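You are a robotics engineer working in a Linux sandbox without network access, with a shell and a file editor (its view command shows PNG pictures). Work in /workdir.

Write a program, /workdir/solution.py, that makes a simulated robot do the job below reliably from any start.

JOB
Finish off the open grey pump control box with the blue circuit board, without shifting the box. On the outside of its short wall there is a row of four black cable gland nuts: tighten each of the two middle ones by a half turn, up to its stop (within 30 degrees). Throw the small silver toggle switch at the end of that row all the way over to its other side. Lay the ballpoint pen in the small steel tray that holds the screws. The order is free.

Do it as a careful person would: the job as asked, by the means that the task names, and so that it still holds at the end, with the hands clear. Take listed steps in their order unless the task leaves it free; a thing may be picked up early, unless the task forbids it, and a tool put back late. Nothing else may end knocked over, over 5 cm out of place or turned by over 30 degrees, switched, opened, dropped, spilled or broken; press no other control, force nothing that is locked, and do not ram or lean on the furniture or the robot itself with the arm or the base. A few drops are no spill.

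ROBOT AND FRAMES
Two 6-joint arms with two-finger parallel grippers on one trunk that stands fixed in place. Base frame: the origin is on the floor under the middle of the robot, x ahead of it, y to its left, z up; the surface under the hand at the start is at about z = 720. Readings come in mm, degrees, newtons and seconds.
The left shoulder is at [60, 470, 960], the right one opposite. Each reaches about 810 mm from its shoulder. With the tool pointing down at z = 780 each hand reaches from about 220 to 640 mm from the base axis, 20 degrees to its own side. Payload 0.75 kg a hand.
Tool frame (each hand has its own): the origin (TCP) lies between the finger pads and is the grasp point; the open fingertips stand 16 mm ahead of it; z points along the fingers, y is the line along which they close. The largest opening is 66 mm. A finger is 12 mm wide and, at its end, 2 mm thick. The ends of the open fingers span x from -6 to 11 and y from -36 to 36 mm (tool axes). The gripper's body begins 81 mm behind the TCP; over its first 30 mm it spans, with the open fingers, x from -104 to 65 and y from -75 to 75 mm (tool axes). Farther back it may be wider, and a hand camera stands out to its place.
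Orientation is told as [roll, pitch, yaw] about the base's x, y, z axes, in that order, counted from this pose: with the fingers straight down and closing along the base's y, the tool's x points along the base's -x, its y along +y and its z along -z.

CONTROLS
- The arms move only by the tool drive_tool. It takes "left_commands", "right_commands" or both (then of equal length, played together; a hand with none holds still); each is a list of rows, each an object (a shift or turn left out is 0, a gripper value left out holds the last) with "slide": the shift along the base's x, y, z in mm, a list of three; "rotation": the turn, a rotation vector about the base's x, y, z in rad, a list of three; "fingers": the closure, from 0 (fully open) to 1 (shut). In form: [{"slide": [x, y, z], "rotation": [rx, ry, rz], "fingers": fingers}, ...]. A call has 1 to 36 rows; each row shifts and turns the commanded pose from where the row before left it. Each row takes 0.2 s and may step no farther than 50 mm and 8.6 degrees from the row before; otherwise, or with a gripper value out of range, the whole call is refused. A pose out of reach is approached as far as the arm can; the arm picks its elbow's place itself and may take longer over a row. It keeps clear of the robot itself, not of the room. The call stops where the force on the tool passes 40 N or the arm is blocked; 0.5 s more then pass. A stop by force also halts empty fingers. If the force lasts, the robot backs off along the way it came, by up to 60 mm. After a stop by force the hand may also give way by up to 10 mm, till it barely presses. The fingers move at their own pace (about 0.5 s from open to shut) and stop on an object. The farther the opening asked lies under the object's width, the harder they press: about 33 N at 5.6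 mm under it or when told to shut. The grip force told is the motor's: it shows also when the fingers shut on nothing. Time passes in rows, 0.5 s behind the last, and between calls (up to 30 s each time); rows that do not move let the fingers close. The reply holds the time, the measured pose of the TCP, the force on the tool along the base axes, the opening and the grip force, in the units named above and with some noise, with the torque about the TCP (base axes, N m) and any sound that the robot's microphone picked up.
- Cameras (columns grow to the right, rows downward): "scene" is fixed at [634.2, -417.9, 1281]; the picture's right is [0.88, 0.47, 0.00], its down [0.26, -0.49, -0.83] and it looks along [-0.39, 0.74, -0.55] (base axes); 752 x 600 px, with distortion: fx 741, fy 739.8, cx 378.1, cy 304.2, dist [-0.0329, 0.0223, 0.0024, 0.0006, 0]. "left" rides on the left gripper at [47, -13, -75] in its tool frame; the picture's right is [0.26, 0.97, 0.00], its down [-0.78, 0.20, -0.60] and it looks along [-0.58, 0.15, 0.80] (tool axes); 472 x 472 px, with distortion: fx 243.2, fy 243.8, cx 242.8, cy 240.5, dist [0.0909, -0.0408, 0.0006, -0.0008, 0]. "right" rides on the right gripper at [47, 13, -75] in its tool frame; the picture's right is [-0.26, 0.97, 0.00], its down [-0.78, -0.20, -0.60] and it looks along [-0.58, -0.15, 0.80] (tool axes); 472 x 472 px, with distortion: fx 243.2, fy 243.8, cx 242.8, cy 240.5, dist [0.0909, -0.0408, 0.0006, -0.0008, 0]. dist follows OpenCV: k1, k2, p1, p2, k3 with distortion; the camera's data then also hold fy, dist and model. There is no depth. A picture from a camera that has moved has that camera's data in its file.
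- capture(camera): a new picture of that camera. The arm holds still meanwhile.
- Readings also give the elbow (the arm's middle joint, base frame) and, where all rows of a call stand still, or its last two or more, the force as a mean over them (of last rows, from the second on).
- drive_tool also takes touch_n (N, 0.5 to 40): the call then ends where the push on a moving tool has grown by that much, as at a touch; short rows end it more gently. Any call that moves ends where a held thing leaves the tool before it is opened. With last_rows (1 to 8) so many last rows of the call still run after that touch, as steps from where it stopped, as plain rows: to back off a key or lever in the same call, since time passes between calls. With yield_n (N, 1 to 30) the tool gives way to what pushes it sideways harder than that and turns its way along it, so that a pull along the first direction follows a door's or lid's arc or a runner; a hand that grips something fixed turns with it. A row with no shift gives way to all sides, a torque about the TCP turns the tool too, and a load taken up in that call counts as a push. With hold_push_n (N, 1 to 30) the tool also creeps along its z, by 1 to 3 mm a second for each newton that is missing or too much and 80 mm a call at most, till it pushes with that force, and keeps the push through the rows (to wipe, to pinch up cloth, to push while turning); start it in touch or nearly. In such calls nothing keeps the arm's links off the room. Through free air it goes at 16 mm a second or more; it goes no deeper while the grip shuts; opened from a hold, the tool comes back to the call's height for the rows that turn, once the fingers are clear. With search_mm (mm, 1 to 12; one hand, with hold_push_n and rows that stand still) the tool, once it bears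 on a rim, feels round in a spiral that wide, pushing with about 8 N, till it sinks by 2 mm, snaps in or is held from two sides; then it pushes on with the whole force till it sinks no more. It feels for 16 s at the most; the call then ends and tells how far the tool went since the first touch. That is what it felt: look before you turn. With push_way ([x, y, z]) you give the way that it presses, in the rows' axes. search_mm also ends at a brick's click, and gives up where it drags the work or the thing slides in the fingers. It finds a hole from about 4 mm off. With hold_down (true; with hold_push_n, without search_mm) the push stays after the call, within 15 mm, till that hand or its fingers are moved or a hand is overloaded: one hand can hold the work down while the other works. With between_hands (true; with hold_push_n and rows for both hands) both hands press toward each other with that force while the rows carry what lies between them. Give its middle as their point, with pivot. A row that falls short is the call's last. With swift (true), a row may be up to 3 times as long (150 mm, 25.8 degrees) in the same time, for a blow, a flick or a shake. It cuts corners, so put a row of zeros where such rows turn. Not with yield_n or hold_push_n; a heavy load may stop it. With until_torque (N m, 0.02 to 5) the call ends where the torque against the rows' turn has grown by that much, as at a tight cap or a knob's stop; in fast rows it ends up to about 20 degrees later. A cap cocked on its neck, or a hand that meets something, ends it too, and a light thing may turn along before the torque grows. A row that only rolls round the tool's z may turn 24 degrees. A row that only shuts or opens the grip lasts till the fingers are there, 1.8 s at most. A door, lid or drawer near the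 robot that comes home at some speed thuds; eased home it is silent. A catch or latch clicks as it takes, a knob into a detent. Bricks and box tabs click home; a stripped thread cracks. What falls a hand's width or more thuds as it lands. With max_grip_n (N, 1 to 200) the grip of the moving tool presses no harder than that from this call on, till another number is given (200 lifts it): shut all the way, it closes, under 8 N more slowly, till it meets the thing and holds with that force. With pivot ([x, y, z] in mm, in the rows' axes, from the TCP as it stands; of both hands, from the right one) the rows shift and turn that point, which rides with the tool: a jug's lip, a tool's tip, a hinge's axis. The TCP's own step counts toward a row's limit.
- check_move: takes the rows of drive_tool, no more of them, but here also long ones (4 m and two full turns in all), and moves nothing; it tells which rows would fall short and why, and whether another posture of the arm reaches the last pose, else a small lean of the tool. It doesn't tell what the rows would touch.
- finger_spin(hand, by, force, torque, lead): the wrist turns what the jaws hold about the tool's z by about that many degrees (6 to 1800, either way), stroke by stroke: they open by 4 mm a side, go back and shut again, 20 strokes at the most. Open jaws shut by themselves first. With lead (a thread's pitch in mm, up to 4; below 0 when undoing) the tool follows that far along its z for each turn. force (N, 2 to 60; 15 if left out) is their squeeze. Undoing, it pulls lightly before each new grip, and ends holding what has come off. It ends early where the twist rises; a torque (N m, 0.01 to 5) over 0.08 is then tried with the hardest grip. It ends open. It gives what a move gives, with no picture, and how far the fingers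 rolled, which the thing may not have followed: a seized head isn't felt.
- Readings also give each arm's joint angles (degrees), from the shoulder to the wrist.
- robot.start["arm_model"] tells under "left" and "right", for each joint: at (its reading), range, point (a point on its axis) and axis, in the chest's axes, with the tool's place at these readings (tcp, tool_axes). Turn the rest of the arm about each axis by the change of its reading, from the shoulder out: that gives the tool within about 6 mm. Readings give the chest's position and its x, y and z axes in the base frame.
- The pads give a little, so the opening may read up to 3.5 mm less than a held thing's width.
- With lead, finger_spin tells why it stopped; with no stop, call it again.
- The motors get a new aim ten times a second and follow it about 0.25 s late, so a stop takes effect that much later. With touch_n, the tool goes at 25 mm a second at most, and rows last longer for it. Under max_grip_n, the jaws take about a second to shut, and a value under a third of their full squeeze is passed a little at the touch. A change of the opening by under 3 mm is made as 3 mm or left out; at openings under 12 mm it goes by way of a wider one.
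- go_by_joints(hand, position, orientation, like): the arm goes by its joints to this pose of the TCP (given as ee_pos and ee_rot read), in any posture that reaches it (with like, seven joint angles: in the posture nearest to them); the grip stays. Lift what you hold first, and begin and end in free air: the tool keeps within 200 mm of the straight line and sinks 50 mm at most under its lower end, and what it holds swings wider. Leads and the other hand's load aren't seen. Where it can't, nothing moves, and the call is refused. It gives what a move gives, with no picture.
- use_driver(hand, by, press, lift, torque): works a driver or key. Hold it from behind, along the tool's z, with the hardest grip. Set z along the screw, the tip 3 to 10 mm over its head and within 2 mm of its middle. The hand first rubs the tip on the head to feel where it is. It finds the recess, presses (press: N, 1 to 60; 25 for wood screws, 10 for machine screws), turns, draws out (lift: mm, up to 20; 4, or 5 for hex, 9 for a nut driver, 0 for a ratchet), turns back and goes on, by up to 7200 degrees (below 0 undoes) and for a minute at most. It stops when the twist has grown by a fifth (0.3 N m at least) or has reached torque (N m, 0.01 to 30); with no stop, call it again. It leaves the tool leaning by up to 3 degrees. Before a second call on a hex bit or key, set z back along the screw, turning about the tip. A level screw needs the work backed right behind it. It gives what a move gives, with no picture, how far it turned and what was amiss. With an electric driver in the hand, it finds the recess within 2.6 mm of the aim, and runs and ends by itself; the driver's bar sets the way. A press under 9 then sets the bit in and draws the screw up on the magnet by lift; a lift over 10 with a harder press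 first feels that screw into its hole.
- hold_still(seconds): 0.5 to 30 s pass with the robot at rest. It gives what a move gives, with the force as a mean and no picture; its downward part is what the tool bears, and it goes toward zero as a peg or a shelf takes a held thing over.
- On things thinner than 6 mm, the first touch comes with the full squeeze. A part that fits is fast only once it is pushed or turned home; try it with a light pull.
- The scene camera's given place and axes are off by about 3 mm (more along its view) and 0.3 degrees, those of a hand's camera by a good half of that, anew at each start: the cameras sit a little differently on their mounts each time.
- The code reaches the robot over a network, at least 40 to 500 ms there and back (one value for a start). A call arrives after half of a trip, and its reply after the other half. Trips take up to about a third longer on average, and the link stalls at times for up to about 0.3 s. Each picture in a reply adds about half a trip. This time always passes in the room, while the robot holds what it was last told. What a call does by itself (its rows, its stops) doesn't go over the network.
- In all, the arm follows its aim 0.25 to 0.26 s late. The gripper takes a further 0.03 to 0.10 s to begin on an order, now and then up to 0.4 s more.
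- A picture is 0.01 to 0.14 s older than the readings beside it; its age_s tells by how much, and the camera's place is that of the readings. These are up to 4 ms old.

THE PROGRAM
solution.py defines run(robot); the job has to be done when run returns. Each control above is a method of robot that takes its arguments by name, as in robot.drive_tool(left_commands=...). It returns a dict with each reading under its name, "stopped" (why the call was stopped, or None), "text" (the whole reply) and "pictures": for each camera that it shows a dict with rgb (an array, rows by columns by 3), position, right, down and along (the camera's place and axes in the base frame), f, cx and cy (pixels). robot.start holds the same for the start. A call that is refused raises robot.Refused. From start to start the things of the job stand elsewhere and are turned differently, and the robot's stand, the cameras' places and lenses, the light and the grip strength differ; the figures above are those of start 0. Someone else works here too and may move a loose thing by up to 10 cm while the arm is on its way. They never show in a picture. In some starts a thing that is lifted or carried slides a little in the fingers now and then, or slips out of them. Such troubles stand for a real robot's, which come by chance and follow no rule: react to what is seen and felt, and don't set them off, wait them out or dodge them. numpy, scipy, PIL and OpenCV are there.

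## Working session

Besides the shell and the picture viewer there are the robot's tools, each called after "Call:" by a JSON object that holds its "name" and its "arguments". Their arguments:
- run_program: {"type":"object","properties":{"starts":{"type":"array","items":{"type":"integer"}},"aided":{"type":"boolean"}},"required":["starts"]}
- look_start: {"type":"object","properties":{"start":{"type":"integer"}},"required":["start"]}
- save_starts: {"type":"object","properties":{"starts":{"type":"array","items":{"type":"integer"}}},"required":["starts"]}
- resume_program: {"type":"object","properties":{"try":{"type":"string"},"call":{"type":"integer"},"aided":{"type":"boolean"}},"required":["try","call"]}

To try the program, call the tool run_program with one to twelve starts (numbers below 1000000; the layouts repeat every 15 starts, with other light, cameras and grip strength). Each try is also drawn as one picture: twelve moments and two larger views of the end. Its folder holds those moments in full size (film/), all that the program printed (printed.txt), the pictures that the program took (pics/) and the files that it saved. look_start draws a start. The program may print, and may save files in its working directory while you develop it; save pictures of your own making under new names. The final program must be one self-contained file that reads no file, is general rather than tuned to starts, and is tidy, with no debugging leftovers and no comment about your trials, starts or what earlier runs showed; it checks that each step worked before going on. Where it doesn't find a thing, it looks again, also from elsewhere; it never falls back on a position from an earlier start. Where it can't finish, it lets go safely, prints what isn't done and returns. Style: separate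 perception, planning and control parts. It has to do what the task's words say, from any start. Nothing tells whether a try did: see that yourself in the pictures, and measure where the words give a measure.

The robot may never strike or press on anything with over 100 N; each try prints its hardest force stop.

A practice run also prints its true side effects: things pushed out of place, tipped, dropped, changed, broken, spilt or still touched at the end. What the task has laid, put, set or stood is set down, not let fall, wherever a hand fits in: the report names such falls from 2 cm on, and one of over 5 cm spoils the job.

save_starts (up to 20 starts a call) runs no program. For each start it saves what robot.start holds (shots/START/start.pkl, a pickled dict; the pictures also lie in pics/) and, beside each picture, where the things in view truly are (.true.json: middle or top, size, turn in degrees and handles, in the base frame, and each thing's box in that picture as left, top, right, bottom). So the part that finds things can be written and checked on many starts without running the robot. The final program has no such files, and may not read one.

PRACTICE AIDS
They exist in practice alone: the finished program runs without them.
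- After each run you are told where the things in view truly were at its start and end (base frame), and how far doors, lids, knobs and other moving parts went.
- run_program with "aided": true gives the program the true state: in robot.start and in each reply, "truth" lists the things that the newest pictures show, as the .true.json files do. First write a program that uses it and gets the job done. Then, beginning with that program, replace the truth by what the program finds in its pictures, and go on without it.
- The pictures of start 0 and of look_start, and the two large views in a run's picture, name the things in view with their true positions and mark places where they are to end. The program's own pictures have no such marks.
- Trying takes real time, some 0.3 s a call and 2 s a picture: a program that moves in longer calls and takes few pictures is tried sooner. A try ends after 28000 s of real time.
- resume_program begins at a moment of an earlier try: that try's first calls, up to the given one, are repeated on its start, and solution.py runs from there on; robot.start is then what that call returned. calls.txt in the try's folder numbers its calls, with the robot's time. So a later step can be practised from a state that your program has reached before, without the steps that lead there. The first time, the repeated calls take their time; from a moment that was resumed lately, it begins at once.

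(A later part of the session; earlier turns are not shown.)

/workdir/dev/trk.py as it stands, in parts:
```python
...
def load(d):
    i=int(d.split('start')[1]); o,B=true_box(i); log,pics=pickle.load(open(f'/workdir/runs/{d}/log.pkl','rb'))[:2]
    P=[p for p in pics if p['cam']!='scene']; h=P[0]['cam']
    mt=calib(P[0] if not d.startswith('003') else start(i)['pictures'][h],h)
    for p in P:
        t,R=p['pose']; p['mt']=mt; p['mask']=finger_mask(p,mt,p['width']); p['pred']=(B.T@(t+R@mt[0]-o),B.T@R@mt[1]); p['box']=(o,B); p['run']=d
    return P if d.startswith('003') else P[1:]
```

```bash
cd /workdir; cat src/c_models.py src/e_estimate.py src/f_planning.py
```

```text
# ======================================================================================
# Perception: the fingers and the box
# ======================================================================================

GLAND_ROW = np.array([-12.0, 20.0, 0.0])


def finger_outline(picture, _camera):
    edges = []
    for side in (-1, 1):
        def corner(back, index):
            return finger_section(side, picture.opening, back)[index]

        for start, end, count in ((corner(0, 0) + 2 * X_AXIS, corner(0, 2) - 2 * X_AXIS, 12),
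                                  (corner(50, 0), corner(3, 0), 28),
                                  (corner(2, 3), corner(24, 3), 24)):
            edges.append(straight_edge(*(start, end)[::side], count))
    return joined(edges)


def ring(gland, out, radius, angles):
    """Points round a gland's axis, so far out from the wall; angles run clockwise from the top."""
    angles = np.radians(angles)
    return np.c_[np.full(len(angles), -out), gland.y - radius * np.sin(angles), radius * np.cos(angles)]


@functools.lru_cache(maxsize=None)
def gland_bodies(gland):
    """Flange, nut and dome as convex sets of corners; the nut, which turns, is taken as round."""
    sixths, circle = np.arange(0, 360, 60), np.arange(0, 360, 10)
    radius = gland.flats / 2
    bends = np.radians(np.linspace(0, 90, 6))
    return [np.vstack([ring(gland, out, gland.flange_radius, sixths) for out in (0, FLANGE_THICKNESS)]),
            np.vstack([ring(gland, out, 1.04 * radius, circle) for out in (HEX_START, gland.hex_end)]),
            np.vstack([ring(gland, gland.hex_end + (gland.length - gland.hex_end) * np.sin(bend),
                            gland.nose_radius + (radius - 0.4 - gland.nose_radius) * np.cos(bend),
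                            circle) for bend in bends])]


def silhouettes(picture, camera, groups):
    """For groups of convex bodies, the part of each body's silhouette that stands free."""
    bodies = [(number, body) for number, group in enumerate(groups) for body in group]
    hulls = []
    for _, body in bodies:
        pixels = picture.project(camera, body)
        order = cv2.convexHull(pixels.astype(np.float32), returnPoints=False).ravel()
        sides = np.roll(pixels[order], -1, 0) - pixels[order]
        hulls.append((body[order], pixels[order], sides, unit(np.c_[sides[:, 1], -sides[:, 0]])))
    outlines = []
    for own, (corners, pixels, sides, _) in enumerate(hulls):
        lengths = np.linalg.norm(sides, axis=1)
        marks = np.r_[0, np.cumsum(lengths)]
        stops = np.arange(1, marks[-1], max(2.5, marks[-1] / 200))
        k = np.searchsorted(marks, stops) - 1
        part = ((stops - marks[k]) / lengths[k])[:, None]
        places, free = pixels[k] + sides[k] * part, np.ones(len(k), bool)
        for other, (_, rim, _, normals) in enumerate(hulls):
            if other != own:
                gap = 0 if bodies[other][0] == bodies[own][0] else 2.5
                free &= np.max(places @ normals.T - np.sum(rim * normals, axis=1), axis=1) > gap
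        runs = (np.roll(corners, -1, 0) - corners)[k]
        outlines.append(subset(Outline(corners[k] + runs * part, unit(runs), np.ones(len(k), bool)), free))
    return outlines


def in_sight(eye, points, glands):
    """Which of the points none of these glands hides from the eye."""
    free = np.ones(points.shape[:-1], bool)
    for gland in glands:
        for start, end, radius in gland_slices(gland):
            for out in (start, end):
                part = (-out - eye[0]) / (points[..., 0] - eye[0])
                passing = eye + (points - eye) * part[..., None]
                free &= (part > 1) | (np.hypot(passing[..., 1] - gland.y, passing[..., 2]) > radius + 1)
    return free


def wall_outline(eye):
    """The edges of the box's shell that the glands do not hide from the eye."""
    top = RIM_X[0] + (RIM_WIDTH if eye[2] > RIM_Z else 0)
    edges = [straight_edge([3.8, 95, -29.7], [3.8, -45, -29.7], 36),
             straight_edge([top, -40, RIM_Z], [top, 90, RIM_Z], 36)]
    if eye[2] > RIM_Z + 10:
        edges.append(straight_edge([RIM_X[1], -45, RIM_Z], [RIM_X[1], 95, RIM_Z], 20, False))
        edges += [straight_edge([20, y, RIM_Z], [255, y, RIM_Z], 15, False) for y in RIM_Y]
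    outline = joined(edges)
    return subset(outline, in_sight(eye, outline.points, GLANDS))


def gland_outline(picture, camera):
    return joined(silhouettes(picture, camera, [gland_bodies(gland) for gland in GLANDS]))


def box_outline(picture, camera):
    return joined([gland_outline(picture, camera), wall_outline(camera[:3, 3])])


def nut_angle(picture, camera, gland):
    """The direction of a nut's flats, modulo 60, or None if the picture does not tell.

    Each flat is even in brightness and in ribbing, so the right angle explains most of the
    variation round the nut.
    """
    eye = camera[:3, 3]
    around = np.degrees(np.arctan2(gland.y - eye[1], eye[2])) + np.arange(-62, 62, 0.5)
    outs = np.linspace(HEX_START + 2.5, gland.hex_end - 3.5, 8)
    others = [other for other in GLANDS if other != gland]
    band = np.array([ring(gland, out, 0.53 * gland.flats, around) for out in outs])
    seen = np.all(in_sight(eye, band, others) & picture.shows(picture.project(camera, band)), axis=0)
    if seen.sum() < 130 or np.hypot(eye[1] - gland.y, eye[2]) < -0.4 * (eye[0] + HEX_START):
        return None
    angles, costs = np.arange(60), []
    for angle in angles:
        off_flat = wrap(around - angle, 60)
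        radii = gland.flats / 2 / np.cos(np.radians(off_flat))
        surface = np.array([ring(gland, out, radii, around) for out in outs])
        profile = np.median(np.log(picture.brightness(picture.project(camera, surface)) + 5), axis=0)
        level = median_filter(uniform_filter1d(profile, 5), 21)
        ribbing = median_filter(np.abs(profile - uniform_filter1d(profile, 11)), 31)
        features = np.c_[level, 5 * ribbing][seen]
        flats = np.round((around - angle)[seen] / 60)
        costs.append(sum(np.abs(features[flats == k] - np.median(features[flats == k], axis=0)).sum()
                         for k in np.unique(flats)))
    best = np.argmin(costs)
    rival = np.min(np.array(costs)[np.abs(wrap(angles - best, 60)) >= 12])
    return best if costs[best] < 0.8 * rival else None


LEVER_POSITIONS = np.linspace(1.2 * DOWN, 1.2 * UP, 25)


def lever_evidence(picture, camera):
    """For each of LEVER_POSITIONS, how clearly the picture shows both long edges of the lever."""
    lengths = np.linspace(6, TOGGLE_LENGTH - 4, 14)[:, None]
    radii = np.interp(lengths, [0, TOGGLE_LENGTH - 4], [0.6 * TOGGLE_RADIUS, TOGGLE_RADIUS])
    evidence = []
    for position in LEVER_POSITIONS:
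        axis = toggle_lever(position)[:3, 2]
        across = unit(np.cross(axis, TOGGLE_PIVOT - camera[:3, 3]))
        middles = TOGGLE_PIVOT + lengths * axis + np.linspace(-1.2, 1.2, 9)[:, None, None] * across
        inner, outer = (np.log(10 + picture.brightness(picture.project(
            camera, [middles + side * (radii + margin) * across for side in (-1, 1)])))
            for margin in (-0.7, 0.7))
        evidence.append(np.sqrt(np.minimum(np.abs(inner - outer), 0.3).mean(2).prod(0)).max())
    return np.array(evidence)

# ======================================================================================
# Perception: one estimate of the arms' errors and the things' places
# ======================================================================================

class Estimate:
    """A Kalman filter over the arms' reading errors, the scene camera and the things.

    Per arm it keeps six joint offsets and a small free error of the tool; per thing x, y, z
    and yaw.  Each fitted outline ties a camera to a thing.
    """

    ARM_SPREAD = [1.0, 1.5, 2.0, 3.0, 3.0, 3.0, 1.5, 1.5, 1.5, 0.4, 0.4, 0.4]

    def __init__(self, kinematics):
        self.kinematics = kinematics
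        self.slots = {"left": np.arange(0, 12), "right": np.arange(12, 24), "scene": np.arange(24, 30),
                      "box": np.arange(30, 34), "tray": np.arange(34, 38), "pen": np.arange(38, 42)}
        self.state = np.zeros(42)
        self.covariance = np.diag(np.square(self.ARM_SPREAD * 2 + [4, 4, 4, 0.4, 0.4, 0.4] + [1] * 12))
        self.found = set()
        self.mounts = {}
        self.last_joints = {}

    def loosen(self, name, spread):
        self.covariance[self.slots[name], self.slots[name]] += np.square(spread)

    def turn_round(self, thing):
        self.state[self.slots[thing][3]] += 180

    def note_posture(self, hand, joints):
        """An arm's errors drift as its posture changes."""
        travel = np.linalg.norm(joints - self.last_joints.get(hand, joints))
        self.last_joints[hand] = joints
        drift = np.sqrt(0.02 + travel / 60)
        self.loosen(hand, np.r_[drift * np.array([0.1, 0.1, 0.15, 0.6, 0.5, 0.5]),
                                np.full(3, 0.4 + 0.6 * drift), np.full(3, 0.1)])

    def pose(self, thing, state=None):
        values = (self.state if state is None else state)[self.slots[thing]]
        return shift(values[:3]) @ turn(Z_AXIS * values[3])

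    def tool(self, hand, joints, state=None):
        """Where the tool truly is when the joints read so."""
        errors = (self.state if state is None else state)[self.slots[hand]]
        tool = self.kinematics[hand].tool(joints + errors[:6])
        return nudged(tool, errors[6:], tool[:3, 3])

    def joints(self, hand, tool):
        """What the joints must read for the tool truly to be there; None if out of reach."""
        errors = self.state[self.slots[hand]]
        joints = self.kinematics[hand].joints(nudged(tool, -errors[6:], tool[:3, 3]))
        return None if joints is None else joints - errors[:6]

    def camera(self, picture, thing=None, state=None):
        """The pose of a picture's camera, in the base frame or in that of a thing."""
        state = self.state if state is None else state
        if picture.name == "scene":
            camera = nudged(picture.told_pose, state[self.slots["scene"]], picture.told_pose[:3, 3])
        else:
            camera = self.tool(picture.name, picture.joints, state) @ self.mounts[picture.name]
        return camera if thing is None else inverse(self.pose(thing, state)) @ camera

    def _slopes(self, picture, thing, centre, state):
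        camera = self.camera(picture, thing, state)
        slopes = np.zeros((6, len(state)))
        for slot in np.r_[self.slots[picture.name], self.slots[thing]]:
            trial = state.copy()
            trial[slot] += 0.01
            slopes[:, slot] = step_between(camera, self.camera(picture, thing, trial), centre) / 0.01
        return camera, slopes

    def expect(self, picture, thing, centre):
        """The camera's pose in the thing's frame, with its covariance."""
        camera, slopes = self._slopes(picture, thing, centre, self.state)
        return camera, slopes @ self.covariance @ slopes.T

    def absorb(self, picture, thing, centre, match):
        """Take over a match that was fitted against expect()."""
        state = self.state
        for _ in range(4):
            camera, slopes = self._slopes(picture, thing, centre, state)
            spread = slopes @ self.covariance @ slopes.T
            gain = self.covariance @ slopes.T @ np.linalg.inv(spread)
            state = self.state + gain @ (step_between(camera, match.camera, centre)
                                         + slopes @ (state - self.state))
        remaining = np.linalg.inv(np.linalg.inv(spread) + match.information)
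        self.covariance = self.covariance - gain @ (spread - remaining) @ gain.T
        self.covariance = (self.covariance + self.covariance.T) / 2
        self.state = state

    def suppose(self, thing, place, picture):
        """Start afresh with a thing at a place where an overview seems to show it."""
        slots, model = self.slots[thing], MODELS[thing]
        self.found.add(thing)
        self.state[slots] = place.x, place.y, HEIGHTS[thing], place.yaw
        self.covariance[slots, :] = self.covariance[:, slots] = 0
        self.loosen(thing, [40, 40, 0.5, 8])
        expected, spread = self.expect(picture, thing, model.centre)
        outline = rim_outline if thing == "box" else model.outline
        match = fit_outline(model.prepare(picture), outline, model.centre, expected, spread, expected, (3, 2, 2))
        self.absorb(picture, thing, model.centre, match)
        self.loosen(thing, [3, 3, 0, 1])


def best_match(picture, model, centre, expected, spread):
    """Fit from the expected pose and from the likeliest others; refine the best supported."""
    def fit(guess):
        return fit_outline(picture, model, centre, expected, spread, guess, (5, 3, 2, 2))

    def merit(match):
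        return match.support - 0.002 * match.strain

    guesses = [expected] + likely_cameras(picture, model, centre, expected, spread, 5)
    leaders = sorted(map(fit, guesses), key=merit)[-2:]
    return max(leaders + [fit(match.camera) for match in leaders], key=merit)


def find_mount(picture, told_tool):
    """How the hand camera sits on the tool, from the outline of the open fingers."""
    told = inverse(told_tool) @ picture.told_pose
    spread = np.diag(np.square([2.5, 2.5, 2.5, 0.3, 0.3, 0.3]))
    return best_match(picture, finger_outline, TIPS, told, spread)



# ======================================================================================
# Planning
# ======================================================================================

CLUTTER_HEIGHT = 16.0   # of the flat things on the bench, which the hand's body must pass over
JOINT_RESERVE, PLATE_RESERVE = 2.0, 14.0
SIDE_ROLL = {"left": 90, "right": -90}   # fingers one above the other, camera on the arm's own side
SURVEY = ((280, 170, 84), (400, 150, 68), (270, 0, 84), (360, 20, 70))   # x, y and dip of the left hand

Strokes = namedtuple("Strokes", "merit gland attitude first last")
Push = namedtuple("Push", "merit start end")
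View = namedtuple("View", "merit tool")


def attitude(heading, dip, roll):
    """A tool that points along heading and dips by dip; with roll 0 its camera is underneath."""
    return turn(Z_AXIS * heading) @ turn(Y_AXIS * (90 + dip)) @ turn(Z_AXIS * roll)


@functools.lru_cache(maxsize=None)
def hand_points(opening):
    """Points on the fingers and on the hand's body, in the tool frame."""
    corners = np.array([finger_section(side, opening, back)[[0, 1, 3, 2]]
                        for side in (-1, 1) for back in (*range(0, 30, 2), 35, 45, 55)])
    fingers = np.linspace(corners, np.roll(corners, 1, axis=1), 4, endpoint=False).reshape(-1, 3)
    body = [point for block in HAND_BLOCKS
            for point in itertools.product(*(np.linspace(*span, 3) for span in block))]
    return fingers, np.array(body)


def _outside(excess):
    return (np.linalg.norm(np.maximum(excess, 0), axis=-1) + np.minimum(excess.max(-1), 0)).min()


def gap_to_block(points, block):
    low, high = np.transpose(block)
    return _outside(np.maximum(low - points, points - high))


def gap_to_rod(points, pose, discs):
    """Distance to discs (from, to, radius) on a pose's z axis."""
    local = apply(inverse(pose), points)
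    along, radial = local[:, 2:], np.hypot(local[:, :1], local[:, 1:2])
    start, end, radius = np.transpose(discs)
    return _outside(np.stack([np.maximum(start - along, along - end), radial - radius], axis=-1))


def gap_to_lever(points, position):
    return gap_to_rod(points, toggle_lever(position), [(0, TOGGLE_LENGTH - 1, TOGGLE_RADIUS)])


def nut_grip(gland, upright, angle):
    """The tool, in the box's frame, on the flat that faces angle (clockwise from the top).

    Only the roll differs from the upright attitude, so the hand drives the nut like a
    universal joint while the rest of the arm stands still.
    """
    pointing = upright[:3, 2]
    across = unit(np.cross(turn(X_AXIS * angle)[:3, 2], pointing))
    across *= np.sign(across @ upright[:3, 0])
    out = HEX_START + 1.6 + (gland.flats / 2 + 0.7) * np.hypot(*pointing[1:])
    pose = shift([-out, gland.y, 0])
    pose[:3, :3] = np.column_stack([across, np.cross(pointing, across), pointing])
    return pose @ shift(-TIPS)


def grip_angle(tool):
    """The angle of the flat that a tool, given in the box's frame, would lie on."""
    return np.degrees(np.arctan(tool[2, 0] / tool[1, 0]))


def nut_opening(gland):
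    return 1.3 * gland.flats + 9


class Planner:
    """Chooses poses and routes that an arm reaches and that keep the hand off the things."""

    def __init__(self, estimate):
        self.estimate = estimate

    def freedom(self, hand, tool):
        """Degrees left to the arm's limits; none where the robot would hold it off its own plate."""
        kinematics, joints = self.estimate.kinematics[hand], self.estimate.joints(hand, tool)
        if joints is None or gap_to_block(apply(kinematics.tool(joints), hand_points(0)[1]), PLATFORM) < PLATE_RESERVE:
            return -np.inf
        return kinematics.freedom(joints)

    def gap(self, points, touched=None):
        """The least distance of points from the robot's plate and from the box with its fittings."""
        gaps = [gap_to_block(points, PLATFORM)]
        if "box" in self.estimate.found:
            points = apply(inverse(self.estimate.pose("box")), points)
            gaps.append(gap_to_block(points, ((0, RIM_X[1]), RIM_Y, (-GLAND_HEIGHT, RIM_Z))))
            gaps.append(gap_to_rod(points, toggle_lever(0), [(TOGGLE_PIVOT[0], 0, TOGGLE_BUSH_RADIUS)]))
            gaps += [gap_to_rod(points, shift(Y_AXIS * gland.y) @ turn(Y_AXIS * -90), gland_slices(gland))
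                     for gland in GLANDS if gland != touched]
            if touched != "toggle":
                gaps += [gap_to_lever(points, position) for position in (UP, DOWN)]
        return min(gaps)

    def clearance(self, tool, opening, touched=None):
        """The hand's least distance from everything but the thing it is meant to touch."""
        fingers, body = (apply(tool, points) for points in hand_points(round(opening)))
        return min(self.gap(np.vstack([fingers, body]), touched),
                   body[:, 2].min() - BENCH_Z - CLUTTER_HEIGHT,
                   np.inf if touched == "bench" else fingers[:, 2].min() - BENCH_Z)

    def route(self, hand, start, tool, opening):
        """Postures between which the arm can swing safely, the last of them at the tool pose."""
        estimate = self.estimate
        here = estimate.tool(hand, start)
        room = min(40, *(0.8 * self.clearance(end, opening) - 1 for end in (here, tool)))
        for lifts in ((0, 0), (0, 50), (50, 0), (50, 50), (0, 110), (110, 0), (110, 110), (180, 180)):
            stations = [shift(Z_AXIS * lift) @ end for lift, end in zip(lifts, (here, tool)) if lift]
            if any(self.freedom(hand, station) < JOINT_RESERVE / 2 for station in stations + [tool]):
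                continue
            postures = [estimate.joints(hand, station) for station in stations + [tool]]
            if all(self.clearance(estimate.tool(hand, joints), opening) >= room
                   for a, b in zip([start] + postures, postures) for joints in np.linspace(a, b, 25)):
                return postures
        raise StepFailed(f"the {hand} arm has no clear way")

    def wall_view(self, hand, point, distance, dip, aside):
        """A tool pose that points at a point of the gland wall, about so far from the arm's side."""
        box, views, wanted = self.estimate.pose("box"), [], -aside * np.sign(SIDE_ROLL[hand])
        for heading in range(-60, 61, 5):
            tool = box @ shift(point) @ attitude(heading, dip, SIDE_ROLL[hand]) @ shift(-distance * Z_AXIS)
            freedom = self.freedom(hand, tool)
            if freedom > 2 * JOINT_RESERVE and self.clearance(tool, FULL_OPENING) > 12:
                views.append((3 * min(freedom, 12) + 0.2 * freedom - abs(heading - wanted), tool))
        if not views:
            raise StepFailed(f"the {hand} hand gets no view of the gland wall")
        return max(views, key=lambda view: view[0])[1]

    def bench_view(self, hand, point, distance, like=None):
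        """A view of a point on the bench, from above or with the hand turned like a given pose."""
        way, views = point - self.estimate.kinematics[hand].shoulder, []
        if like is None:
            like = attitude(np.degrees(np.arctan2(way[1], way[0])), 90, 0)
        for lean in itertools.product(range(-40, 41, 10), range(-40, 41, 10), [0]):
            tool = shift(point) @ turn(lean) @ shift(-like[:3, 3]) @ like @ shift(-distance * Z_AXIS)
            if self.freedom(hand, tool) > 2 * JOINT_RESERVE and self.clearance(tool, FULL_OPENING) > 15:
                views.append(View(-np.linalg.norm(lean) - 0.01 * np.linalg.norm(way), tool))
        return max(views, key=lambda view: view.merit, default=None)

    def strokes(self, hand, gland):
        """The attitude and range of roll in which the hand can turn a nut; None if there is none."""
        box, best = self.estimate.pose("box"), None

        def usable(upright, angle):
            tool = box @ nut_grip(gland, upright, angle)
            return (self.freedom(hand, tool) > JOINT_RESERVE
                    and min(self.clearance(tool, opening, gland)
                            for opening in (gland.flats + 2, nut_opening(gland))) > 2.5)

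        for heading, dip in itertools.product(sorted(range(-36, 37, 2), key=abs), (28, 31)):
            slant = abs(heading) + 0.7 * (dip - 28)
            upright = attitude(heading, dip, SIDE_ROLL[hand])
            middle = 0.3 * heading
            if (best and best.merit >= 64 + 12 - slant) or not usable(upright, middle):
                continue
            ends = []
            for step in (-2, 2):
                angle = middle
                while abs(angle + step) <= 42 and usable(upright, angle + step):
                    angle += step
                ends.append(angle)
            freedom = min(self.freedom(hand, box @ nut_grip(gland, upright, angle)) for angle in ends)
            merit = min(ends[1] - ends[0], 64) + 2 * min(freedom, 6) - slant
            if ends[1] - ends[0] >= 30 and (best is None or merit > best.merit):
                half = min(33, (ends[1] - ends[0]) / 2)
                middle = np.clip(heading / 2, ends[0] + half, ends[1] - half)
                best = Strokes(merit, gland, upright, middle - half, middle + half)
        return best

    def toggle_push(self, hand, position):
        """An upright stroke of the shut fingers that throws the lever out of its position."""
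        box, best = self.estimate.pose("box"), None
        contact = apply(toggle_lever(position), Z_AXIS * (TOGGLE_LENGTH - 3))
        for heading, dip in itertools.product(sorted(range(-70, 71, 5), key=abs), (28, 36, 44)):
            slant = 0.5 * abs(heading) + 0.7 * (dip - 28)
            if best and best.merit >= 16 - slant:
                continue
            level = shift(contact) @ attitude(heading, dip, SIDE_ROLL[hand]) @ shift(5 * Z_AXIS - TIPS)
            if self.freedom(hand, box @ level) < JOINT_RESERVE:
                continue
            path = [shift(Z_AXIS * position * height) @ level for height in np.arange(22, -22, -0.5)]
            fingers = [apply(tool, hand_points(0)[0]) for tool in path]
            first = next(k for k, points in enumerate(fingers) if gap_to_lever(points, position) < 6)
            last = next(k for k, points in enumerate(fingers) if gap_to_lever(points, -position) < 0)
            tools = [box @ tool for tool in path[first:last + 8:4]]
            freedom = min(self.freedom(hand, tool) for tool in tools)
            if freedom > JOINT_RESERVE and min(self.clearance(tool, 0, "toggle") for tool in tools) > 2.5:
                merit = 2 * min(freedom, 8) - slant
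                if best is None or merit > best.merit:
                    best = Push(merit, path[first], path[last])
        return best
```

```bash
cd /workdir; cat src/g_penplan.py src/h_control.py; cat dev/hook.py
```

```text
PEN_OPENING, PEN_RELEASE, PEN_STANDOFF = 26, 17, 45.0
CARRY_LIFT = 35.0   # the pen travels low, just clear of the things on the bench
HANDOVER_X = 300.0  # from here outwards either hand has room beside the robot's plate

Pick = namedtuple("Pick", "merit grip lean")
Lay = namedtuple("Lay", "merit pen")
# grip is the tool in the pen's frame, release the pen in the tray's frame as the fingers open.
Errand = namedtuple("Errand", "merit grip way release")


def pen_grip(heading, rake, lean):
    """The tool in the pen's frame, raked along it and leant about it, its tips on the bench."""
    tool = turn(X_AXIS * lean) @ turn(Y_AXIS * rake) @ attitude(heading, 90, 0) @ shift(-TIPS)
    lowest = apply(tool, hand_points(round(2 * PEN_RADIUS))[0])[:, 2].min()
    return tool @ shift(Z_AXIS * (lowest + PEN_RADIUS) / -tool[2, 2])


def pen_rests():
    """The pen's poses in the tray, which is too short for it.

    One end lies on the floor beside the screws, and the other leans on the far rim.
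    """
    for side, heading in itertools.product((-1, 1), (0, 180)):
        floor = np.array([-29.0, -45.0 * side, TRAY_SHEET + 2 - TRAY_HEIGHT])
        way = unit([-4.0, TRAY_HALF_SIZE[1] * side, PEN_RADIUS] - floor)
        yaw, rise = np.degrees([np.arctan2(way[1], way[0]), np.arcsin(way[2])])
        yield (shift(floor + PEN_HALF_LENGTH * way) @ turn(Z_AXIS * yaw) @ turn(Y_AXIS * -rise)
               @ turn(Z_AXIS * heading))


def gap_in_tray(points):
    """How far points stand above the tray's floor, walls and screws."""
    heights = np.where(np.any(np.abs(points[:, :2]) > TRAY_HALF_SIZE - 5, axis=1), 0, TRAY_SHEET - TRAY_HEIGHT)
    for block in (SCREW_SHANKS, SCREW_HEADS):
        low, high = np.transpose(block)
        heights[np.all((points > low - 2) & (points < high + 2), axis=1, where=[True, True, False])] = high[2]
    return np.min(points[:, 2] - heights)


def yaw_and_roll(pose):
    return np.degrees([np.arctan2(pose[1, 0], pose[0, 0]), np.arctan2(pose[2, 1], pose[2, 2])])


class PenPlanner:
    """Chooses how one hand takes the pen, carries it and lays it down."""

    def __init__(self, planner, hand):
        self.planner, self.estimate, self.hand = planner, planner.estimate, hand

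    def _ease(self, tools, grip):
        """A merit for the reach and the room that these poses leave; None if either is too small."""
        freedom = min(self.planner.freedom(self.hand, tool) for tool in tools)
        if freedom < 2 * JOINT_RESERVE:
            return None
        pen = apply(inverse(grip), np.linspace(-X_AXIS, X_AXIS, 15) * PEN_HALF_LENGTH)
        room = min(self.planner.clearance(tool, PEN_OPENING, "bench") for tool in tools)
        if room < 6 or min(self.planner.gap(apply(tool, pen)) for tool in tools) < 2 * PEN_RADIUS:
            return None
        return 2 * min(freedom, 14) + 2 * min(room, 20)

    def picks(self):
        pen = self.estimate.pose("pen")
        for heading, rake, lean in itertools.product((0, 180), range(-50, 51, 10), range(-28, 29, 7)):
            grip = pen_grip(heading, rake, lean)
            eases = [self._ease([pen @ tool], tool) for tool in (grip, grip @ shift(-PEN_STANDOFF * Z_AXIS))]
            if None not in eases:
                off_sleeve = max(0, (grip @ self.estimate.mounts[self.hand])[0, 3])
                yield Pick(min(eases) - 0.015 * rake ** 2 - 0.15 * lean ** 2 - 0.15 * off_sleeve, grip, lean)

    def lays(self, pick):
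        tray, fingers = self.estimate.pose("tray"), hand_points(PEN_RELEASE)[0]
        for rest, lean in itertools.product(pen_rests(), range(-36, 37, 12)):
            pen = rest @ turn(X_AXIS * (lean - pick.lean))
            ease = self._ease([tray @ pen @ pick.grip], pick.grip)
            if ease is not None:
                drop = max(1.5, 2 - gap_in_tray(apply(pen @ pick.grip, fingers)))
                yield Lay(ease - 0.01 * lean ** 2 - 2 * drop + 10 * rest[2, 0], shift(drop * Z_AXIS) @ pen)

    def handovers(self, pick):
        """As a last resort, a place on the bench halfway to the tray, for the other hand to go on from."""
        pen, tray = self.estimate.pose("pen"), self.estimate.pose("tray")
        half = (tray - pen)[:3, 3] * [0.5, 0.5, 0]
        place = shift(half + X_AXIS * max(0, HANDOVER_X - pen[0, 3] - half[0])) @ pen
        if np.linalg.norm(half) > 2 * PEN_HALF_LENGTH and self._ease([place @ pick.grip], pick.grip) is not None:
            yield Lay(-1000, inverse(tray) @ place)

    def carry(self, grip, start, end):
        """Tool poses that take the pen, level, from over one pose to over another; None if none do."""
        (first_yaw, first_roll), (last_yaw, last_roll) = yaw_and_roll(start), yaw_and_roll(end)
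        short_way = wrap(last_yaw - first_yaw)
        for swivel in (short_way, short_way - 360 * np.sign(short_way)):
            count = int(max(np.linalg.norm((end - start)[:2, 3]) / 12, abs(swivel) / 4, 3))
            stations = np.linspace([*start[:2, 3], first_yaw, first_roll],
                                   [*end[:2, 3], first_yaw + swivel, last_roll], count + 1)
            tools = [shift([x, y, HEIGHTS["pen"] + CARRY_LIFT]) @ turn(Z_AXIS * yaw) @ turn(X_AXIS * roll) @ grip
                     for x, y, yaw, roll in stations]
            if self._ease(tools, grip) is not None:
                return tools
        return None

    def lookouts(self, errand):
        """Poses at the end of the way from which the camera sees past the fingers to the tray."""
        forward = unit(errand.way[-1][:3, 0] * [1, 1, 0])
        tools = [shift(step * forward) @ errand.way[-1] for step in (-40, 0, 40)]
        return [tool for tool in tools if self._ease([tool], errand.grip) is not None]

    def errand(self):
        """The best pick and lay with a way between them; None if this hand has none."""
        pen, tray = self.estimate.pose("pen"), self.estimate.pose("tray")
        pairs = [(pick.merit + lay.merit, pick.grip, lay.pen)
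                 for pick in self.picks() for lay in (*self.lays(pick), *self.handovers(pick))]
        for merit, grip, release in sorted(pairs, key=lambda pair: -pair[0]):
            if way := self.carry(grip, pen, tray @ release):
                return Errand(merit, grip, way, release)
        return None


# ======================================================================================
# Control
# ======================================================================================

class Arm:
    """Moves one arm along paths of joint readings, allowing for the joints' sag and friction.

    drive_tool only takes steps from its own commanded pose, which it does not tell; aim is the
    estimate of that pose, refined by where free moves end.
    """

    MAX_ROWS = 36
    FRICTION = np.array([0.14, 1.14, 0.45, 0.16, 0.24, 0.09])   # by which a moving joint trails
    SOFTNESS = np.array([0.0, 0.182, 0.042, 0.35, 0.31, 0.0])   # sag per leverage of the hand's weight

    def __init__(self, rig, hand):
        self.rig, self.hand = rig, hand
        self.kinematics = rig.estimate.kinematics[hand]
        self.guess_aim()

    def reading(self, name):
        return np.array(self.rig.readings[f"{self.hand}_{name}"], float)

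    def opening(self):
        return float(self.reading("gripper_width"))

    def told_tool(self):
        pose = shift(self.reading("ee_pos"))
        pose[:3, :3] = Rotation.from_euler("xyz", self.reading("ee_rot"), degrees=True).as_matrix()
        return pose @ turn(180 * Y_AXIS)

    def joints(self):
        """The joint readings, sharpened by the finer reading of the tool's position."""
        joints = np.delete(self.reading("joint angles"), 2)
        slopes = self.kinematics.jacobian(joints)[:3]
        miss = self.reading("ee_pos") - self.kinematics.tool(joints)[:3, 3]
        return joints + slopes.T @ np.linalg.solve(slopes @ slopes.T + 20 * np.eye(3), miss)

    def tool(self):
        return self.rig.estimate.tool(self.hand, self.joints())

    def tips(self):
        return apply(self.tool(), TIPS)

    def _sag(self, joints):
        return -self.SOFTNESS * self.kinematics.jacobian(joints, -0.7 * self.kinematics.hand * Z_AXIS)[2]

    def _aim_slopes(self, joints):
        """Shift (base axes) and turn (tool axes) of the aim per degree of each joint."""
        slopes = self.kinematics.jacobian(joints)
        return np.vstack([slopes[:3], self.aim[:3, :3].T @ slopes[3:]])

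    def guess_aim(self):
        joints = self.joints()
        self.aim = self.kinematics.tool(joints - 0.7 * self._sag(joints))
        spread = self._aim_slopes(joints) * (0.3 * self.FRICTION + 0.12)
        self.aim_covariance = spread @ spread.T

    def _learn_aim(self, goal, moved):
        """A Kalman step from how far the joints that moved have missed their goal."""
        slopes = np.linalg.inv(self._aim_slopes(goal))[moved]
        jitter = np.diag(np.square([0.65] * 3 + [0.15] * 3))
        self.aim_covariance += 0.06 * jitter
        spread = slopes @ (self.aim_covariance + jitter) @ slopes.T + 0.15 ** 2 * np.eye(len(slopes))
        gain = self.aim_covariance @ slopes.T @ np.linalg.inv(spread)
        step = gain @ np.clip(self.joints() - goal, -2, 2)[moved]
        self.aim = shift(step[:3]) @ self.aim @ turn(step[3:])
        self.aim_covariance -= gain @ slopes @ self.aim_covariance

    def _drive(self, aims, opening, **options):
        """Send poses as rows; whether all of them were played."""
        rows = []
        for aim in aims:
            step = step_between(self.aim, aim, self.aim[:3, 3]).round(6)
            parts = int(max(np.linalg.norm(step[:3]) / 45, np.linalg.norm(step[3:]) / 8)) + 1
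            row = {"slide": (step[:3] / parts).tolist(), "rotation": np.radians(step[3:] / parts).tolist()}
            if opening is not None:
                row["fingers"] = float(np.clip(1 - opening / FULL_OPENING, 0, 1))
            rows += [row] * parts
            self.aim = aim
        for first in range(0, len(rows), self.MAX_ROWS):
            commands = {f"{self.hand}_commands": rows[first:first + self.MAX_ROWS]}
            self.rig.readings = self.rig.robot.drive_tool(**commands, **options)
            if self.rig.readings["stopped"] or "out of reach" in self.rig.readings["text"]:
                self.guess_aim()
                return False
        return True

    def follow(self, path, opening=None, free=True):
        """Pass through joint readings, one a row, and end with no joint pulling on its friction."""
        start, goal = self.joints(), path[-1]
        changes = np.diff(np.vstack([start, path]), axis=0)
        headings = np.sign(changes) * (np.abs(changes).sum(0) > 0.04)
        leads = [joints + self.FRICTION * heading for joints, heading in zip(path, headings)]
        aims = [joints - self._sag(joints) for joints in leads + leads[-1:] * 3 + [goal]]
        if min(self.kinematics.freedom(aim) for aim in aims) < 0:
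            raise StepFailed(f"the {self.hand} arm would meet a joint's limit")
        arrived = self._drive([self.kinematics.tool(aim) for aim in aims], opening)
        moved = headings[-1] * np.sum(changes[-3:], axis=0) > 0.3
        if free and arrived and moved.any():
            self._learn_aim(goal, moved)
        return arrived

    def trace(self, tools, opening=None, free=True):
        """Pass through true poses, one a row."""
        path = [self.rig.estimate.joints(self.hand, tool) for tool in tools]
        if any(joints is None for joints in path):
            raise StepFailed(f"the {self.hand} arm does not reach")
        return self.follow(path, opening, free)

    def relax(self):
        """Stop pressing on whatever the hand touches."""
        self.follow([self.joints()])

    def move(self, tool, opening=None, pace=8.0, free=True):
        """Take the fingertips along a straight line to a true pose, by pace mm a row."""
        step = step_between(self.tool(), tool, self.tips())
        rows = int(max(np.linalg.norm(step[:3]), 3 * np.linalg.norm(step[3:])) / pace) + 1
        return self.trace(poses_between(self.tool(), tool, self.tips(), rows), opening, free)

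    def swing(self, joints, opening=None):
        """Go to a posture with all joints moving evenly."""
        start = self.joints()
        travel = np.linalg.norm((self.kinematics.tool(joints) - self.kinematics.tool(start))[:3, 3])
        rows = int(max(travel / 20, np.abs(joints - start).max() / 5)) + 2
        ease = (1 - np.cos(np.linspace(0, np.pi, rows + 1)[1:])) / 2
        return self.follow(start + ease[:, None] * (joints - start), opening)

    def travel(self, tool, opening=None):
        """Go to a true pose by a route that is clear."""
        for posture in self.rig.planner.route(self.hand, self.joints(), tool, max(self.opening(), opening or 0)):
            if not self.swing(posture, opening):
                raise StepFailed(f"the {self.hand} arm was stopped on its way")

    def roll_towards(self, tool, free=True):
        """Turn the hand about the line from wrist to fingertips, which moves no large joint."""
        angle = step_between(self.tool(), tool, self.tips())[3:] @ tool[:3, 2]
        start = self.kinematics.tool(self.joints())
        axis = unit(start[:3, :3] @ (TIPS + self.kinematics.hand * Z_AXIS))
        angles = np.linspace(0, angle, int(abs(angle) / 5) + 2)[1:]
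        return self.follow([self.kinematics.joints(nudged(start, np.r_[0, 0, 0, a * axis], apply(start, TIPS)))
                            for a in angles], free=free)

    def settle(self, tool, tolerance=1.0, tries=8):
        """Correct small misses of the fingertips, with as few large joints as will do."""
        weights = np.kron(np.diag([1.0, 0.35]), tool[:3, :3].T) * np.c_[[1, 1, 0.7, 1, 1, 1]]
        for attempt in range(tries + 1):
            miss = weights @ step_between(self.tool(), tool, self.tips())
            if np.linalg.norm(miss) < tolerance or attempt == tries:
                return np.linalg.norm(miss) < 2 * tolerance
            joints = self.joints()
            slopes = weights @ self.kinematics.jacobian(joints, TIPS)
            for used in ([3, 4, 5], [0, 3, 4, 5], [2, 3, 4, 5], [1, 3, 4, 5], [0, 2, 3, 4, 5], range(6)):
                change = np.linalg.lstsq(slopes[:, used], miss, rcond=None)[0]
                if np.linalg.norm(slopes[:, used] @ change - miss) < 0.7 * tolerance:
                    break
            joints[used] += change
            self.follow([joints])

    def grip(self, opening, force=None):
        options = {} if force is None else {"max_grip_n": force}
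        self._drive([self.aim] * 2, opening, **options)
        return self.opening()


class Rig:
    """The robot with its newest readings, its two arms, the shared estimate and the planner."""

    def __init__(self, robot):
        self.robot, self.readings = robot, robot.start
        self.estimate = Estimate({hand: Kinematics(robot.start, hand) for hand in HANDS})
        self.planner = Planner(self.estimate)
        self.arms = {hand: Arm(self, hand) for hand in HANDS}
        for hand in HANDS:
            self.capture(hand)
        scene = self.capture("scene")
        for thing, model in MODELS.items():
            place = model.places(scene, self.estimate.camera(scene))[0]
            if place.score > model.clear_score:
                self.estimate.suppose(thing, place, scene)

    def capture(self, name):
        data = self.robot.capture(camera=name)["pictures"][name]
        if name == "scene":
            return Picture(name, data)
        arm = self.arms[name]
        picture = Picture(name, data, arm.joints(), arm.opening())
        self.estimate.note_posture(name, picture.joints)
        if name not in self.estimate.mounts:
            self.estimate.mounts[name] = find_mount(picture, arm.told_tool()).camera
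        picture.cover_fingers(self.estimate.mounts[name])
        return picture

    def park(self, hand):
        """Raise a hand in front of its own shoulder, out of the other's way."""
        arm = self.arms[hand]
        place = arm.kinematics.shoulder * [1, 0.9, 1] + [240, 0, 90]
        if np.linalg.norm(arm.tool()[:3, 3] - place) > 40:
            arm.travel(shift(place) @ attitude(0, 90, 0))

    def take(self, hand):
        """This hand's arm, with the other one parked."""
        self.park(HANDS[1 - HANDS.index(hand)])
        return self.arms[hand]

    def recover(self):
        """After a failure, trust less in what was learnt of the arms."""
        for hand, arm in self.arms.items():
            arm.guess_aim()
            self.estimate.loosen(hand, 0.5 * np.array(Estimate.ARM_SPREAD))

    def look(self, name, thing, needed=True):
        """Correct the estimate from a camera's picture of a thing.

        Gives the picture and its camera in the thing's frame; None if the thing is not made
        out and the look is not needed.
        """
        picture, model = self.capture(name), MODELS[thing]
        match = best_match(model.prepare(picture), model.outline, model.centre,
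                           *self.estimate.expect(picture, thing, model.centre))
        if not model.convinces(picture, match):
            if needed:
                raise StepFailed(f"the {thing} is not seen where it should be")
            return None
        self.estimate.absorb(picture, thing, model.centre, match)
        return picture, match.camera

    def _overviews(self):
        """Pictures of the bench: the scene camera's, then the hands' from several places."""
        for hand in HANDS:
            self.park(hand)
        yield self.capture("scene")
        for (x, y, dip), hand in itertools.product(SURVEY, HANDS):
            tool = shift([x, y * np.sign(SIDE_ROLL[hand]), BENCH_Z + 290]) @ attitude(0, dip, 0)
            if self.planner.freedom(hand, tool) > JOINT_RESERVE:
                self.take(hand).travel(tool, FULL_OPENING)
                yield self.capture(hand)

    def _guesses(self, thing):
        """Put a thing's estimate at one likely place after another, and leave it at the likeliest."""
        if thing in self.estimate.found:
            yield
        sightings = []
        for picture in self._overviews():
            place = MODELS[thing].places(picture, self.estimate.camera(picture))[0]
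            sightings.append((place, picture))
            if place.score > MODELS[thing].clear_score:
                yield self.estimate.suppose(thing, place, picture)
        sightings.sort(key=lambda sighting: -sighting[0].score)
        for place, picture in sightings[:3] + sightings[:1]:
            yield self.estimate.suppose(thing, place, picture)

    def find(self, thing, confirm):
        """Search for a thing until confirm(), a closer look, succeeds; gives what that gives."""
        for _ in self._guesses(thing):
            try:
                return confirm()
            except StepFailed:
                continue
        raise StepFailed(f"the {thing} is not found within reach")


# ---- development log ----
import pickle,sys,time
np.set_printoptions(suppress=True,precision=1,linewidth=220)
_OUT=open('out.txt','w'); _LOG=[]; _T={}; _T0={}
def pr(*a): print(' '.join(' '.join(str(x) for x in a).split()),file=_OUT,flush=True)
def _truth(r):
    for t in r.get('truth',[]): _T[t['name']]=t; _T0.setdefault(t['name'],t)
def _ts():
    if not _T: return ''
    g=lambda n:_T.get(n,{}).get('now')
    d=[np.array(_T[n]['pivot'])-_T0[n]['pivot'] for n in ('solar gland nut',) if n in _T]
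    pen=_T.get('ballpoint pen'); moved=pen and pen['centre']!=_T0['ballpoint pen']['centre']
    return '| %s %s %s %s'%(g('pump gland nut'),g('solar gland nut'),g('mode switch'),d[0].astype(int) if d else '')+(' tray %s'%_T['screw tray']['centre'] if 'screw tray' in _T and _T['screw tray']['centre']!=_T0['screw tray']['centre'] else '')+(' pen %s %s %s'%(np.array(pen['centre']).astype(int),pen['yaw'],pen.get('foot_top_z')) if moved else '')
def _caller():
    f=sys._getframe(2); n=[]
    while f and len(n)<2:
        if f.f_code.co_name not in ('follow','trace','swing','_d','_c'): n.append(f.f_code.co_name)
        f=f.f_back
    return '<'.join(n)
_drive0,_follow0,_cap0,_abs0,_na0=Arm._drive,Arm.follow,Rig.capture,Estimate.absorb,nut_angle
def follow(self,path,*a,**k): self.goal=path[-1]; return _follow0(self,path,*a,**k)
def _d(self,*a,**k):
    r=_drive0(self,*a,**k); R=self.rig.readings; _truth(R); E=self.rig.estimate
    B=np.eye(4) if _PEN or 'box' not in E.found else inverse(E.pose('box')); g=E.tool(self.hand,getattr(self,'goal',self.joints()))
    snd=[l for l in R['text'].split('\n') if 'sound' in l or 'hear' in l or 'short' in l]
    pr(self.hand[0],_caller(),apply(B,self.tips()),'miss',step_between(B@g,B@self.tool(),apply(B@g,TIPS))[:3],'w',self.opening(),'F',int(np.linalg.norm(self.reading('ft_force'))),_ts(),'' if r else 'stopped %s'%R['stopped'],*snd); return r
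def _c(self,name):
    class R:
        def capture(s,camera): r=rb.capture(camera=camera); _truth(r); return r
    rb=self.robot; self.robot=R()
    try: p=_cap0(self,name)
    finally: self.robot=rb
    d=dict(p.__dict__); d['rgb']=p.rgb.astype(np.uint8); del d['grey']; p.number=len(_LOG); E=self.estimate
    _LOG.append(dict(p=d,tag=_caller(),truth=dict(_T),state=E.state.copy(),cov=E.covariance.copy(),found=set(E.found),mounts=dict(E.mounts),fits={})); return p
def _a(self,p,thing,centre,m):
    pr('  look',p.number,p.name,thing,step_between(self.camera(p,thing),m.camera,centre),'sup',round(m.support,2),'strain',round(m.strain,1)); _LOG[p.number]['fits'][thing]=m.camera
    _abs0(self,p,thing,centre,m)
def nut_angle(p,cam,g):
    a=_na0(p,cam,g); pr('  angle',g.y,a); return a
_bm0=best_match
def best_match(p,model,c,e,sp):
    m=_bm0(p,model,c,e,sp); pr('  match',getattr(p,'number',''),model.__name__,round(m.support,2),round(m.strain,1)); return m
Arm._drive,Arm.follow,Rig.capture,Estimate.absorb=_d,follow,_c,_a
_PEN=[]
_pa0,_su0=PenMover.attempt,Estimate.suppose
def _pa(self): _PEN.append(1); return _pa0(self)
def _su(self,thing,place,p): pr('SUPPOSE',thing,p.name,round(float(place[0]),2),np.array(place[1:])); return _su0(self,thing,place,p)
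def _fi(self,*a): pr('FAIL',*a); Exception.__init__(self,*a)
PenMover.attempt,Estimate.suppose,StepFailed.__init__=_pa,_su,_fi
_sg0,_pit0=seen_grip,pen_in_tray
def seen_grip(p,m,g):
    r=_sg0(p,m,g); pr('  slid',step_between(np.eye(4),g@inverse(r),ORIGIN)); return r
def pen_in_tray(p,c):
    r=_pit0(p,c); pr('  in tray',r); return r
_run0=run
def run(robot):
    _truth(robot.start); t=time.process_time()
    try: _run0(robot)
    finally: pr('cpu',round(time.process_time()-t)); pickle.dump((_LOG,{k:v for k,v in robot.start.items() if k!='pictures'}),open('log.pkl','wb'))
```

```bash
cd /workdir/dev; cat t44.py; cat t49.py; cat t63.py; cat pens.py; ls ../runs | tail -40; python -c "
import pickle;d=pickle.load(open('l73.pkl','rb'));print(type(d),len(d), [type(x) for x in d])"; df -h /workdir | tail -1
```

```text
from u2 import *
def logs(pat='01[67]*'):
    for f in sorted(glob.glob(f'/workdir/runs/{pat}/log.pkl')):
        L,st=pickle.load(open(f,'rb')); yield f.split('/')[-2],L,st
def est(l,st):
    E=Estimate({h:Kinematics(st,h) for h in HANDS}); E.state=l['state'].copy(); E.covariance=l['cov'].copy(); E.found=l['found']; E.mounts=l['mounts']; return E
def penrect(p,cam,res=.125,hx=80,hy=11):
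    tw=unit(cam[:3,3]*[0,1,1]); left=np.cross(tw,X_AXIS)
    X,Y=np.meshgrid(np.arange(-hx,hx,res),np.arange(hy,-hy,-res)); U=p.project(cam,X[...,None]*X_AXIS+Y[...,None]*left).astype(np.float32)
    return cv2.remap(p.rgb,U,None,cv2.INTER_CUBIC).clip(0,255)
if __name__=='__main__':
    ims=[]
    for name,L,st in logs():
        c=[l for l in L if 'pen' in l['fits'] and '_pick' in l['tag']]
        if not c: continue
        l=c[0]; p=unpack(l['p']); cam=l['fits']['pen']; im=penrect(p,cam,.2); im=(255*(im/np.percentile(im,99.5)).clip(0,1)**.8).astype(np.uint8)[:,:,::-1].copy()
        for x in range(-69,70,3):
            for s in (-1,1): cv2.circle(im,(int((x+80)/.2),int((11-s*np.interp(x,*PEN_PROFILE.T))/.2)),0,(0,255,0))
        cv2.putText(im,name[4:]+str(cam[:3,3].astype(int)),(4,14),0,.45,(0,255,255),1); ims.append(im)
    G=grid(ims,2); t=cv2.imread('/workdir/runs/017_start44/pics/032_right.png')[:330]; t2=cv2.imread('/workdir/runs/017_start44/pics/012_right.png')[:330]
    cv2.imwrite('/workdir/v/t44.png',np.vstack([G,np.pad(np.hstack([t,t2]),((0,0),(0,G.shape[1]-944),(0,0)))]))
from t44 import *
from multiprocessing import Pool
import time
cv2.setNumThreads(1); z=np.zeros(3)
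def one(f):
    L,st=pickle.load(open(f,'rb')); o=[f.split('start')[1][:2]]
    ks=[k for k,l in enumerate(L) if l['tag']=='look<_view' and 'tray' in l['fits']]
    for k in (ks[0],ks[-1]):
        l=L[k]; p=unpack(l['p']); E=est(l,st); tray=E.pose('tray'); camera=tray@l['fits']['tray']; R=[]
        dark=subset(pen_outline(),pen_outline().signed); spread=np.diag(np.square([4,4,5,.5,8,4]))
        for n,(sc,x,y,yaw) in enumerate(search_bench(p,camera,dark,HEIGHTS['tray'],range(0,360,5),8)):
            m=best_match(p,pen_outline,z,inverse(shift([x,y,HEIGHTS['tray']])@turn(Z_AXIS*yaw))@camera,spread)
            R.append((sleeve_contrast(p,m.camera),m.support,n,sc,*(inverse(tray)@camera@inverse(m.camera))[:3,3].round()))
        o.append('c%.2f s%.2f n%d %.2f at %d %d %d |'%max(R))
    for k in [k for k,l in enumerate(L) if l['tag']=='look<_view' and 'pen' in l['fits']][:2]:
        l=L[k]; p=unpack(l['p']); E=est(l,st); a,b=pen_places(p,E.camera(p)); o.append('pen %.2f/%.2f d%d'%(a.score,b.score,np.hypot(*(E.pose('pen')[:2,3]-a[1:3]))))
    return ' '.join(o)
if __name__=='__main__':
    print(*Pool(2).map(one,sorted(glob.glob('/workdir/runs/01[67]*/log.pkl'))),sep='\n')
from t44 import *
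np.set_printoptions(precision=0)
def P(t): return shift(t['centre'])@turn(Z_AXIS*t['yaw'])
for name,L,st in logs(sys.argv[1]):
    ks=[i for i,l in enumerate(L) if '_lay' in l['tag'] and 'tray' in l['fits']]
    if not ks: continue
    k=ks[-1]; l=L[k]; T=l['truth']; rel=lambda T:(inverse(P(T['screw tray']))@P(T['ballpoint pen']))[:3,3]-[0,0,8]
    Mi=inverse(l['mounts'][l['p']['name']]); tool=l['fits']['tray']@Mi
    j=max(i for i in range(k) if '_pick' in L[i]['tag'] and 'pen' in L[i]['fits']); cam=L[j]['fits']['pen']
    print(name[1:],l['p']['name'][0],'tips',apply(tool,TIPS),'pen',rel(T),'final',rel(L[-1]['truth']),'cam/tray',l['fits']['tray'][:3,3],'cam/pen',cam[:3,3])
import sys,re,pickle
for d in sys.argv[1:]:
    o=[]
    for t in open(d+'/out.txt'):
        t=t.strip(); g=lambda r:(re.search(r,t) or [0,''])[1]
        if t.startswith(('FAIL','in tray')) or 'stopped' in t or 'thud' in t: o.append('<'+re.sub(r'\[.*\]','',t)[:110]+'>')
        elif t.startswith('SUPPOSE'): o.append('S'+t.split()[1][0]+t.split()[2][0]+t.split()[3])
        elif t.startswith('match') and ('pen_' in t or 'tray_' in t):
            if not (o and o[-1].startswith('p') and last==t.split()[1]): o.append(t.split()[2][0]+t.split()[3][1:])
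            last=t.split()[1]
        elif t.startswith('slid'): v=g(r'\[(.*)\]').split(); o.append('sl(%s,%s,%s)'%(v[0],v[2],v[4]))
        elif re.match(r'. (relax|move<_set_down)',t) or (re.match(r'. move<_pick',t) and float(g(r'\[(.*?)\]').split()[2])<732):
            if float(g(r' w (\S+)'))<12 or 'pick' in t: o.append('%s(z%s m%s F%s)'%(t[2],g(r'\[(.*?)\]').split()[2],g(r'miss \[(.*?)\]').split()[2],g(r' F (\d+)')))
    print(d.split('start')[1],*o)
016_start16
016_start18
016_start28
017_start30
017_start32
017_start34
017_start35
017_start36
017_start37
017_start38
017_start39
017_start40
017_start41
017_start42
017_start44
018_start30
018_start39
018_start41
018_start44
018_start48
018_start49
018_start51
018_start58
019_start58
020_start60
020_start61
020_start62
020_start63
021_start63
021_start64
021_start65
021_start67
022_start64
022_start66
022_start68
022_start69
022_start70
022_start71
022_start72
022_start73
<class 'tuple'> 2 [<class 'list'>, <class 'dict'>]
/dev/vda        252G  4.5G   77G   6% /
```

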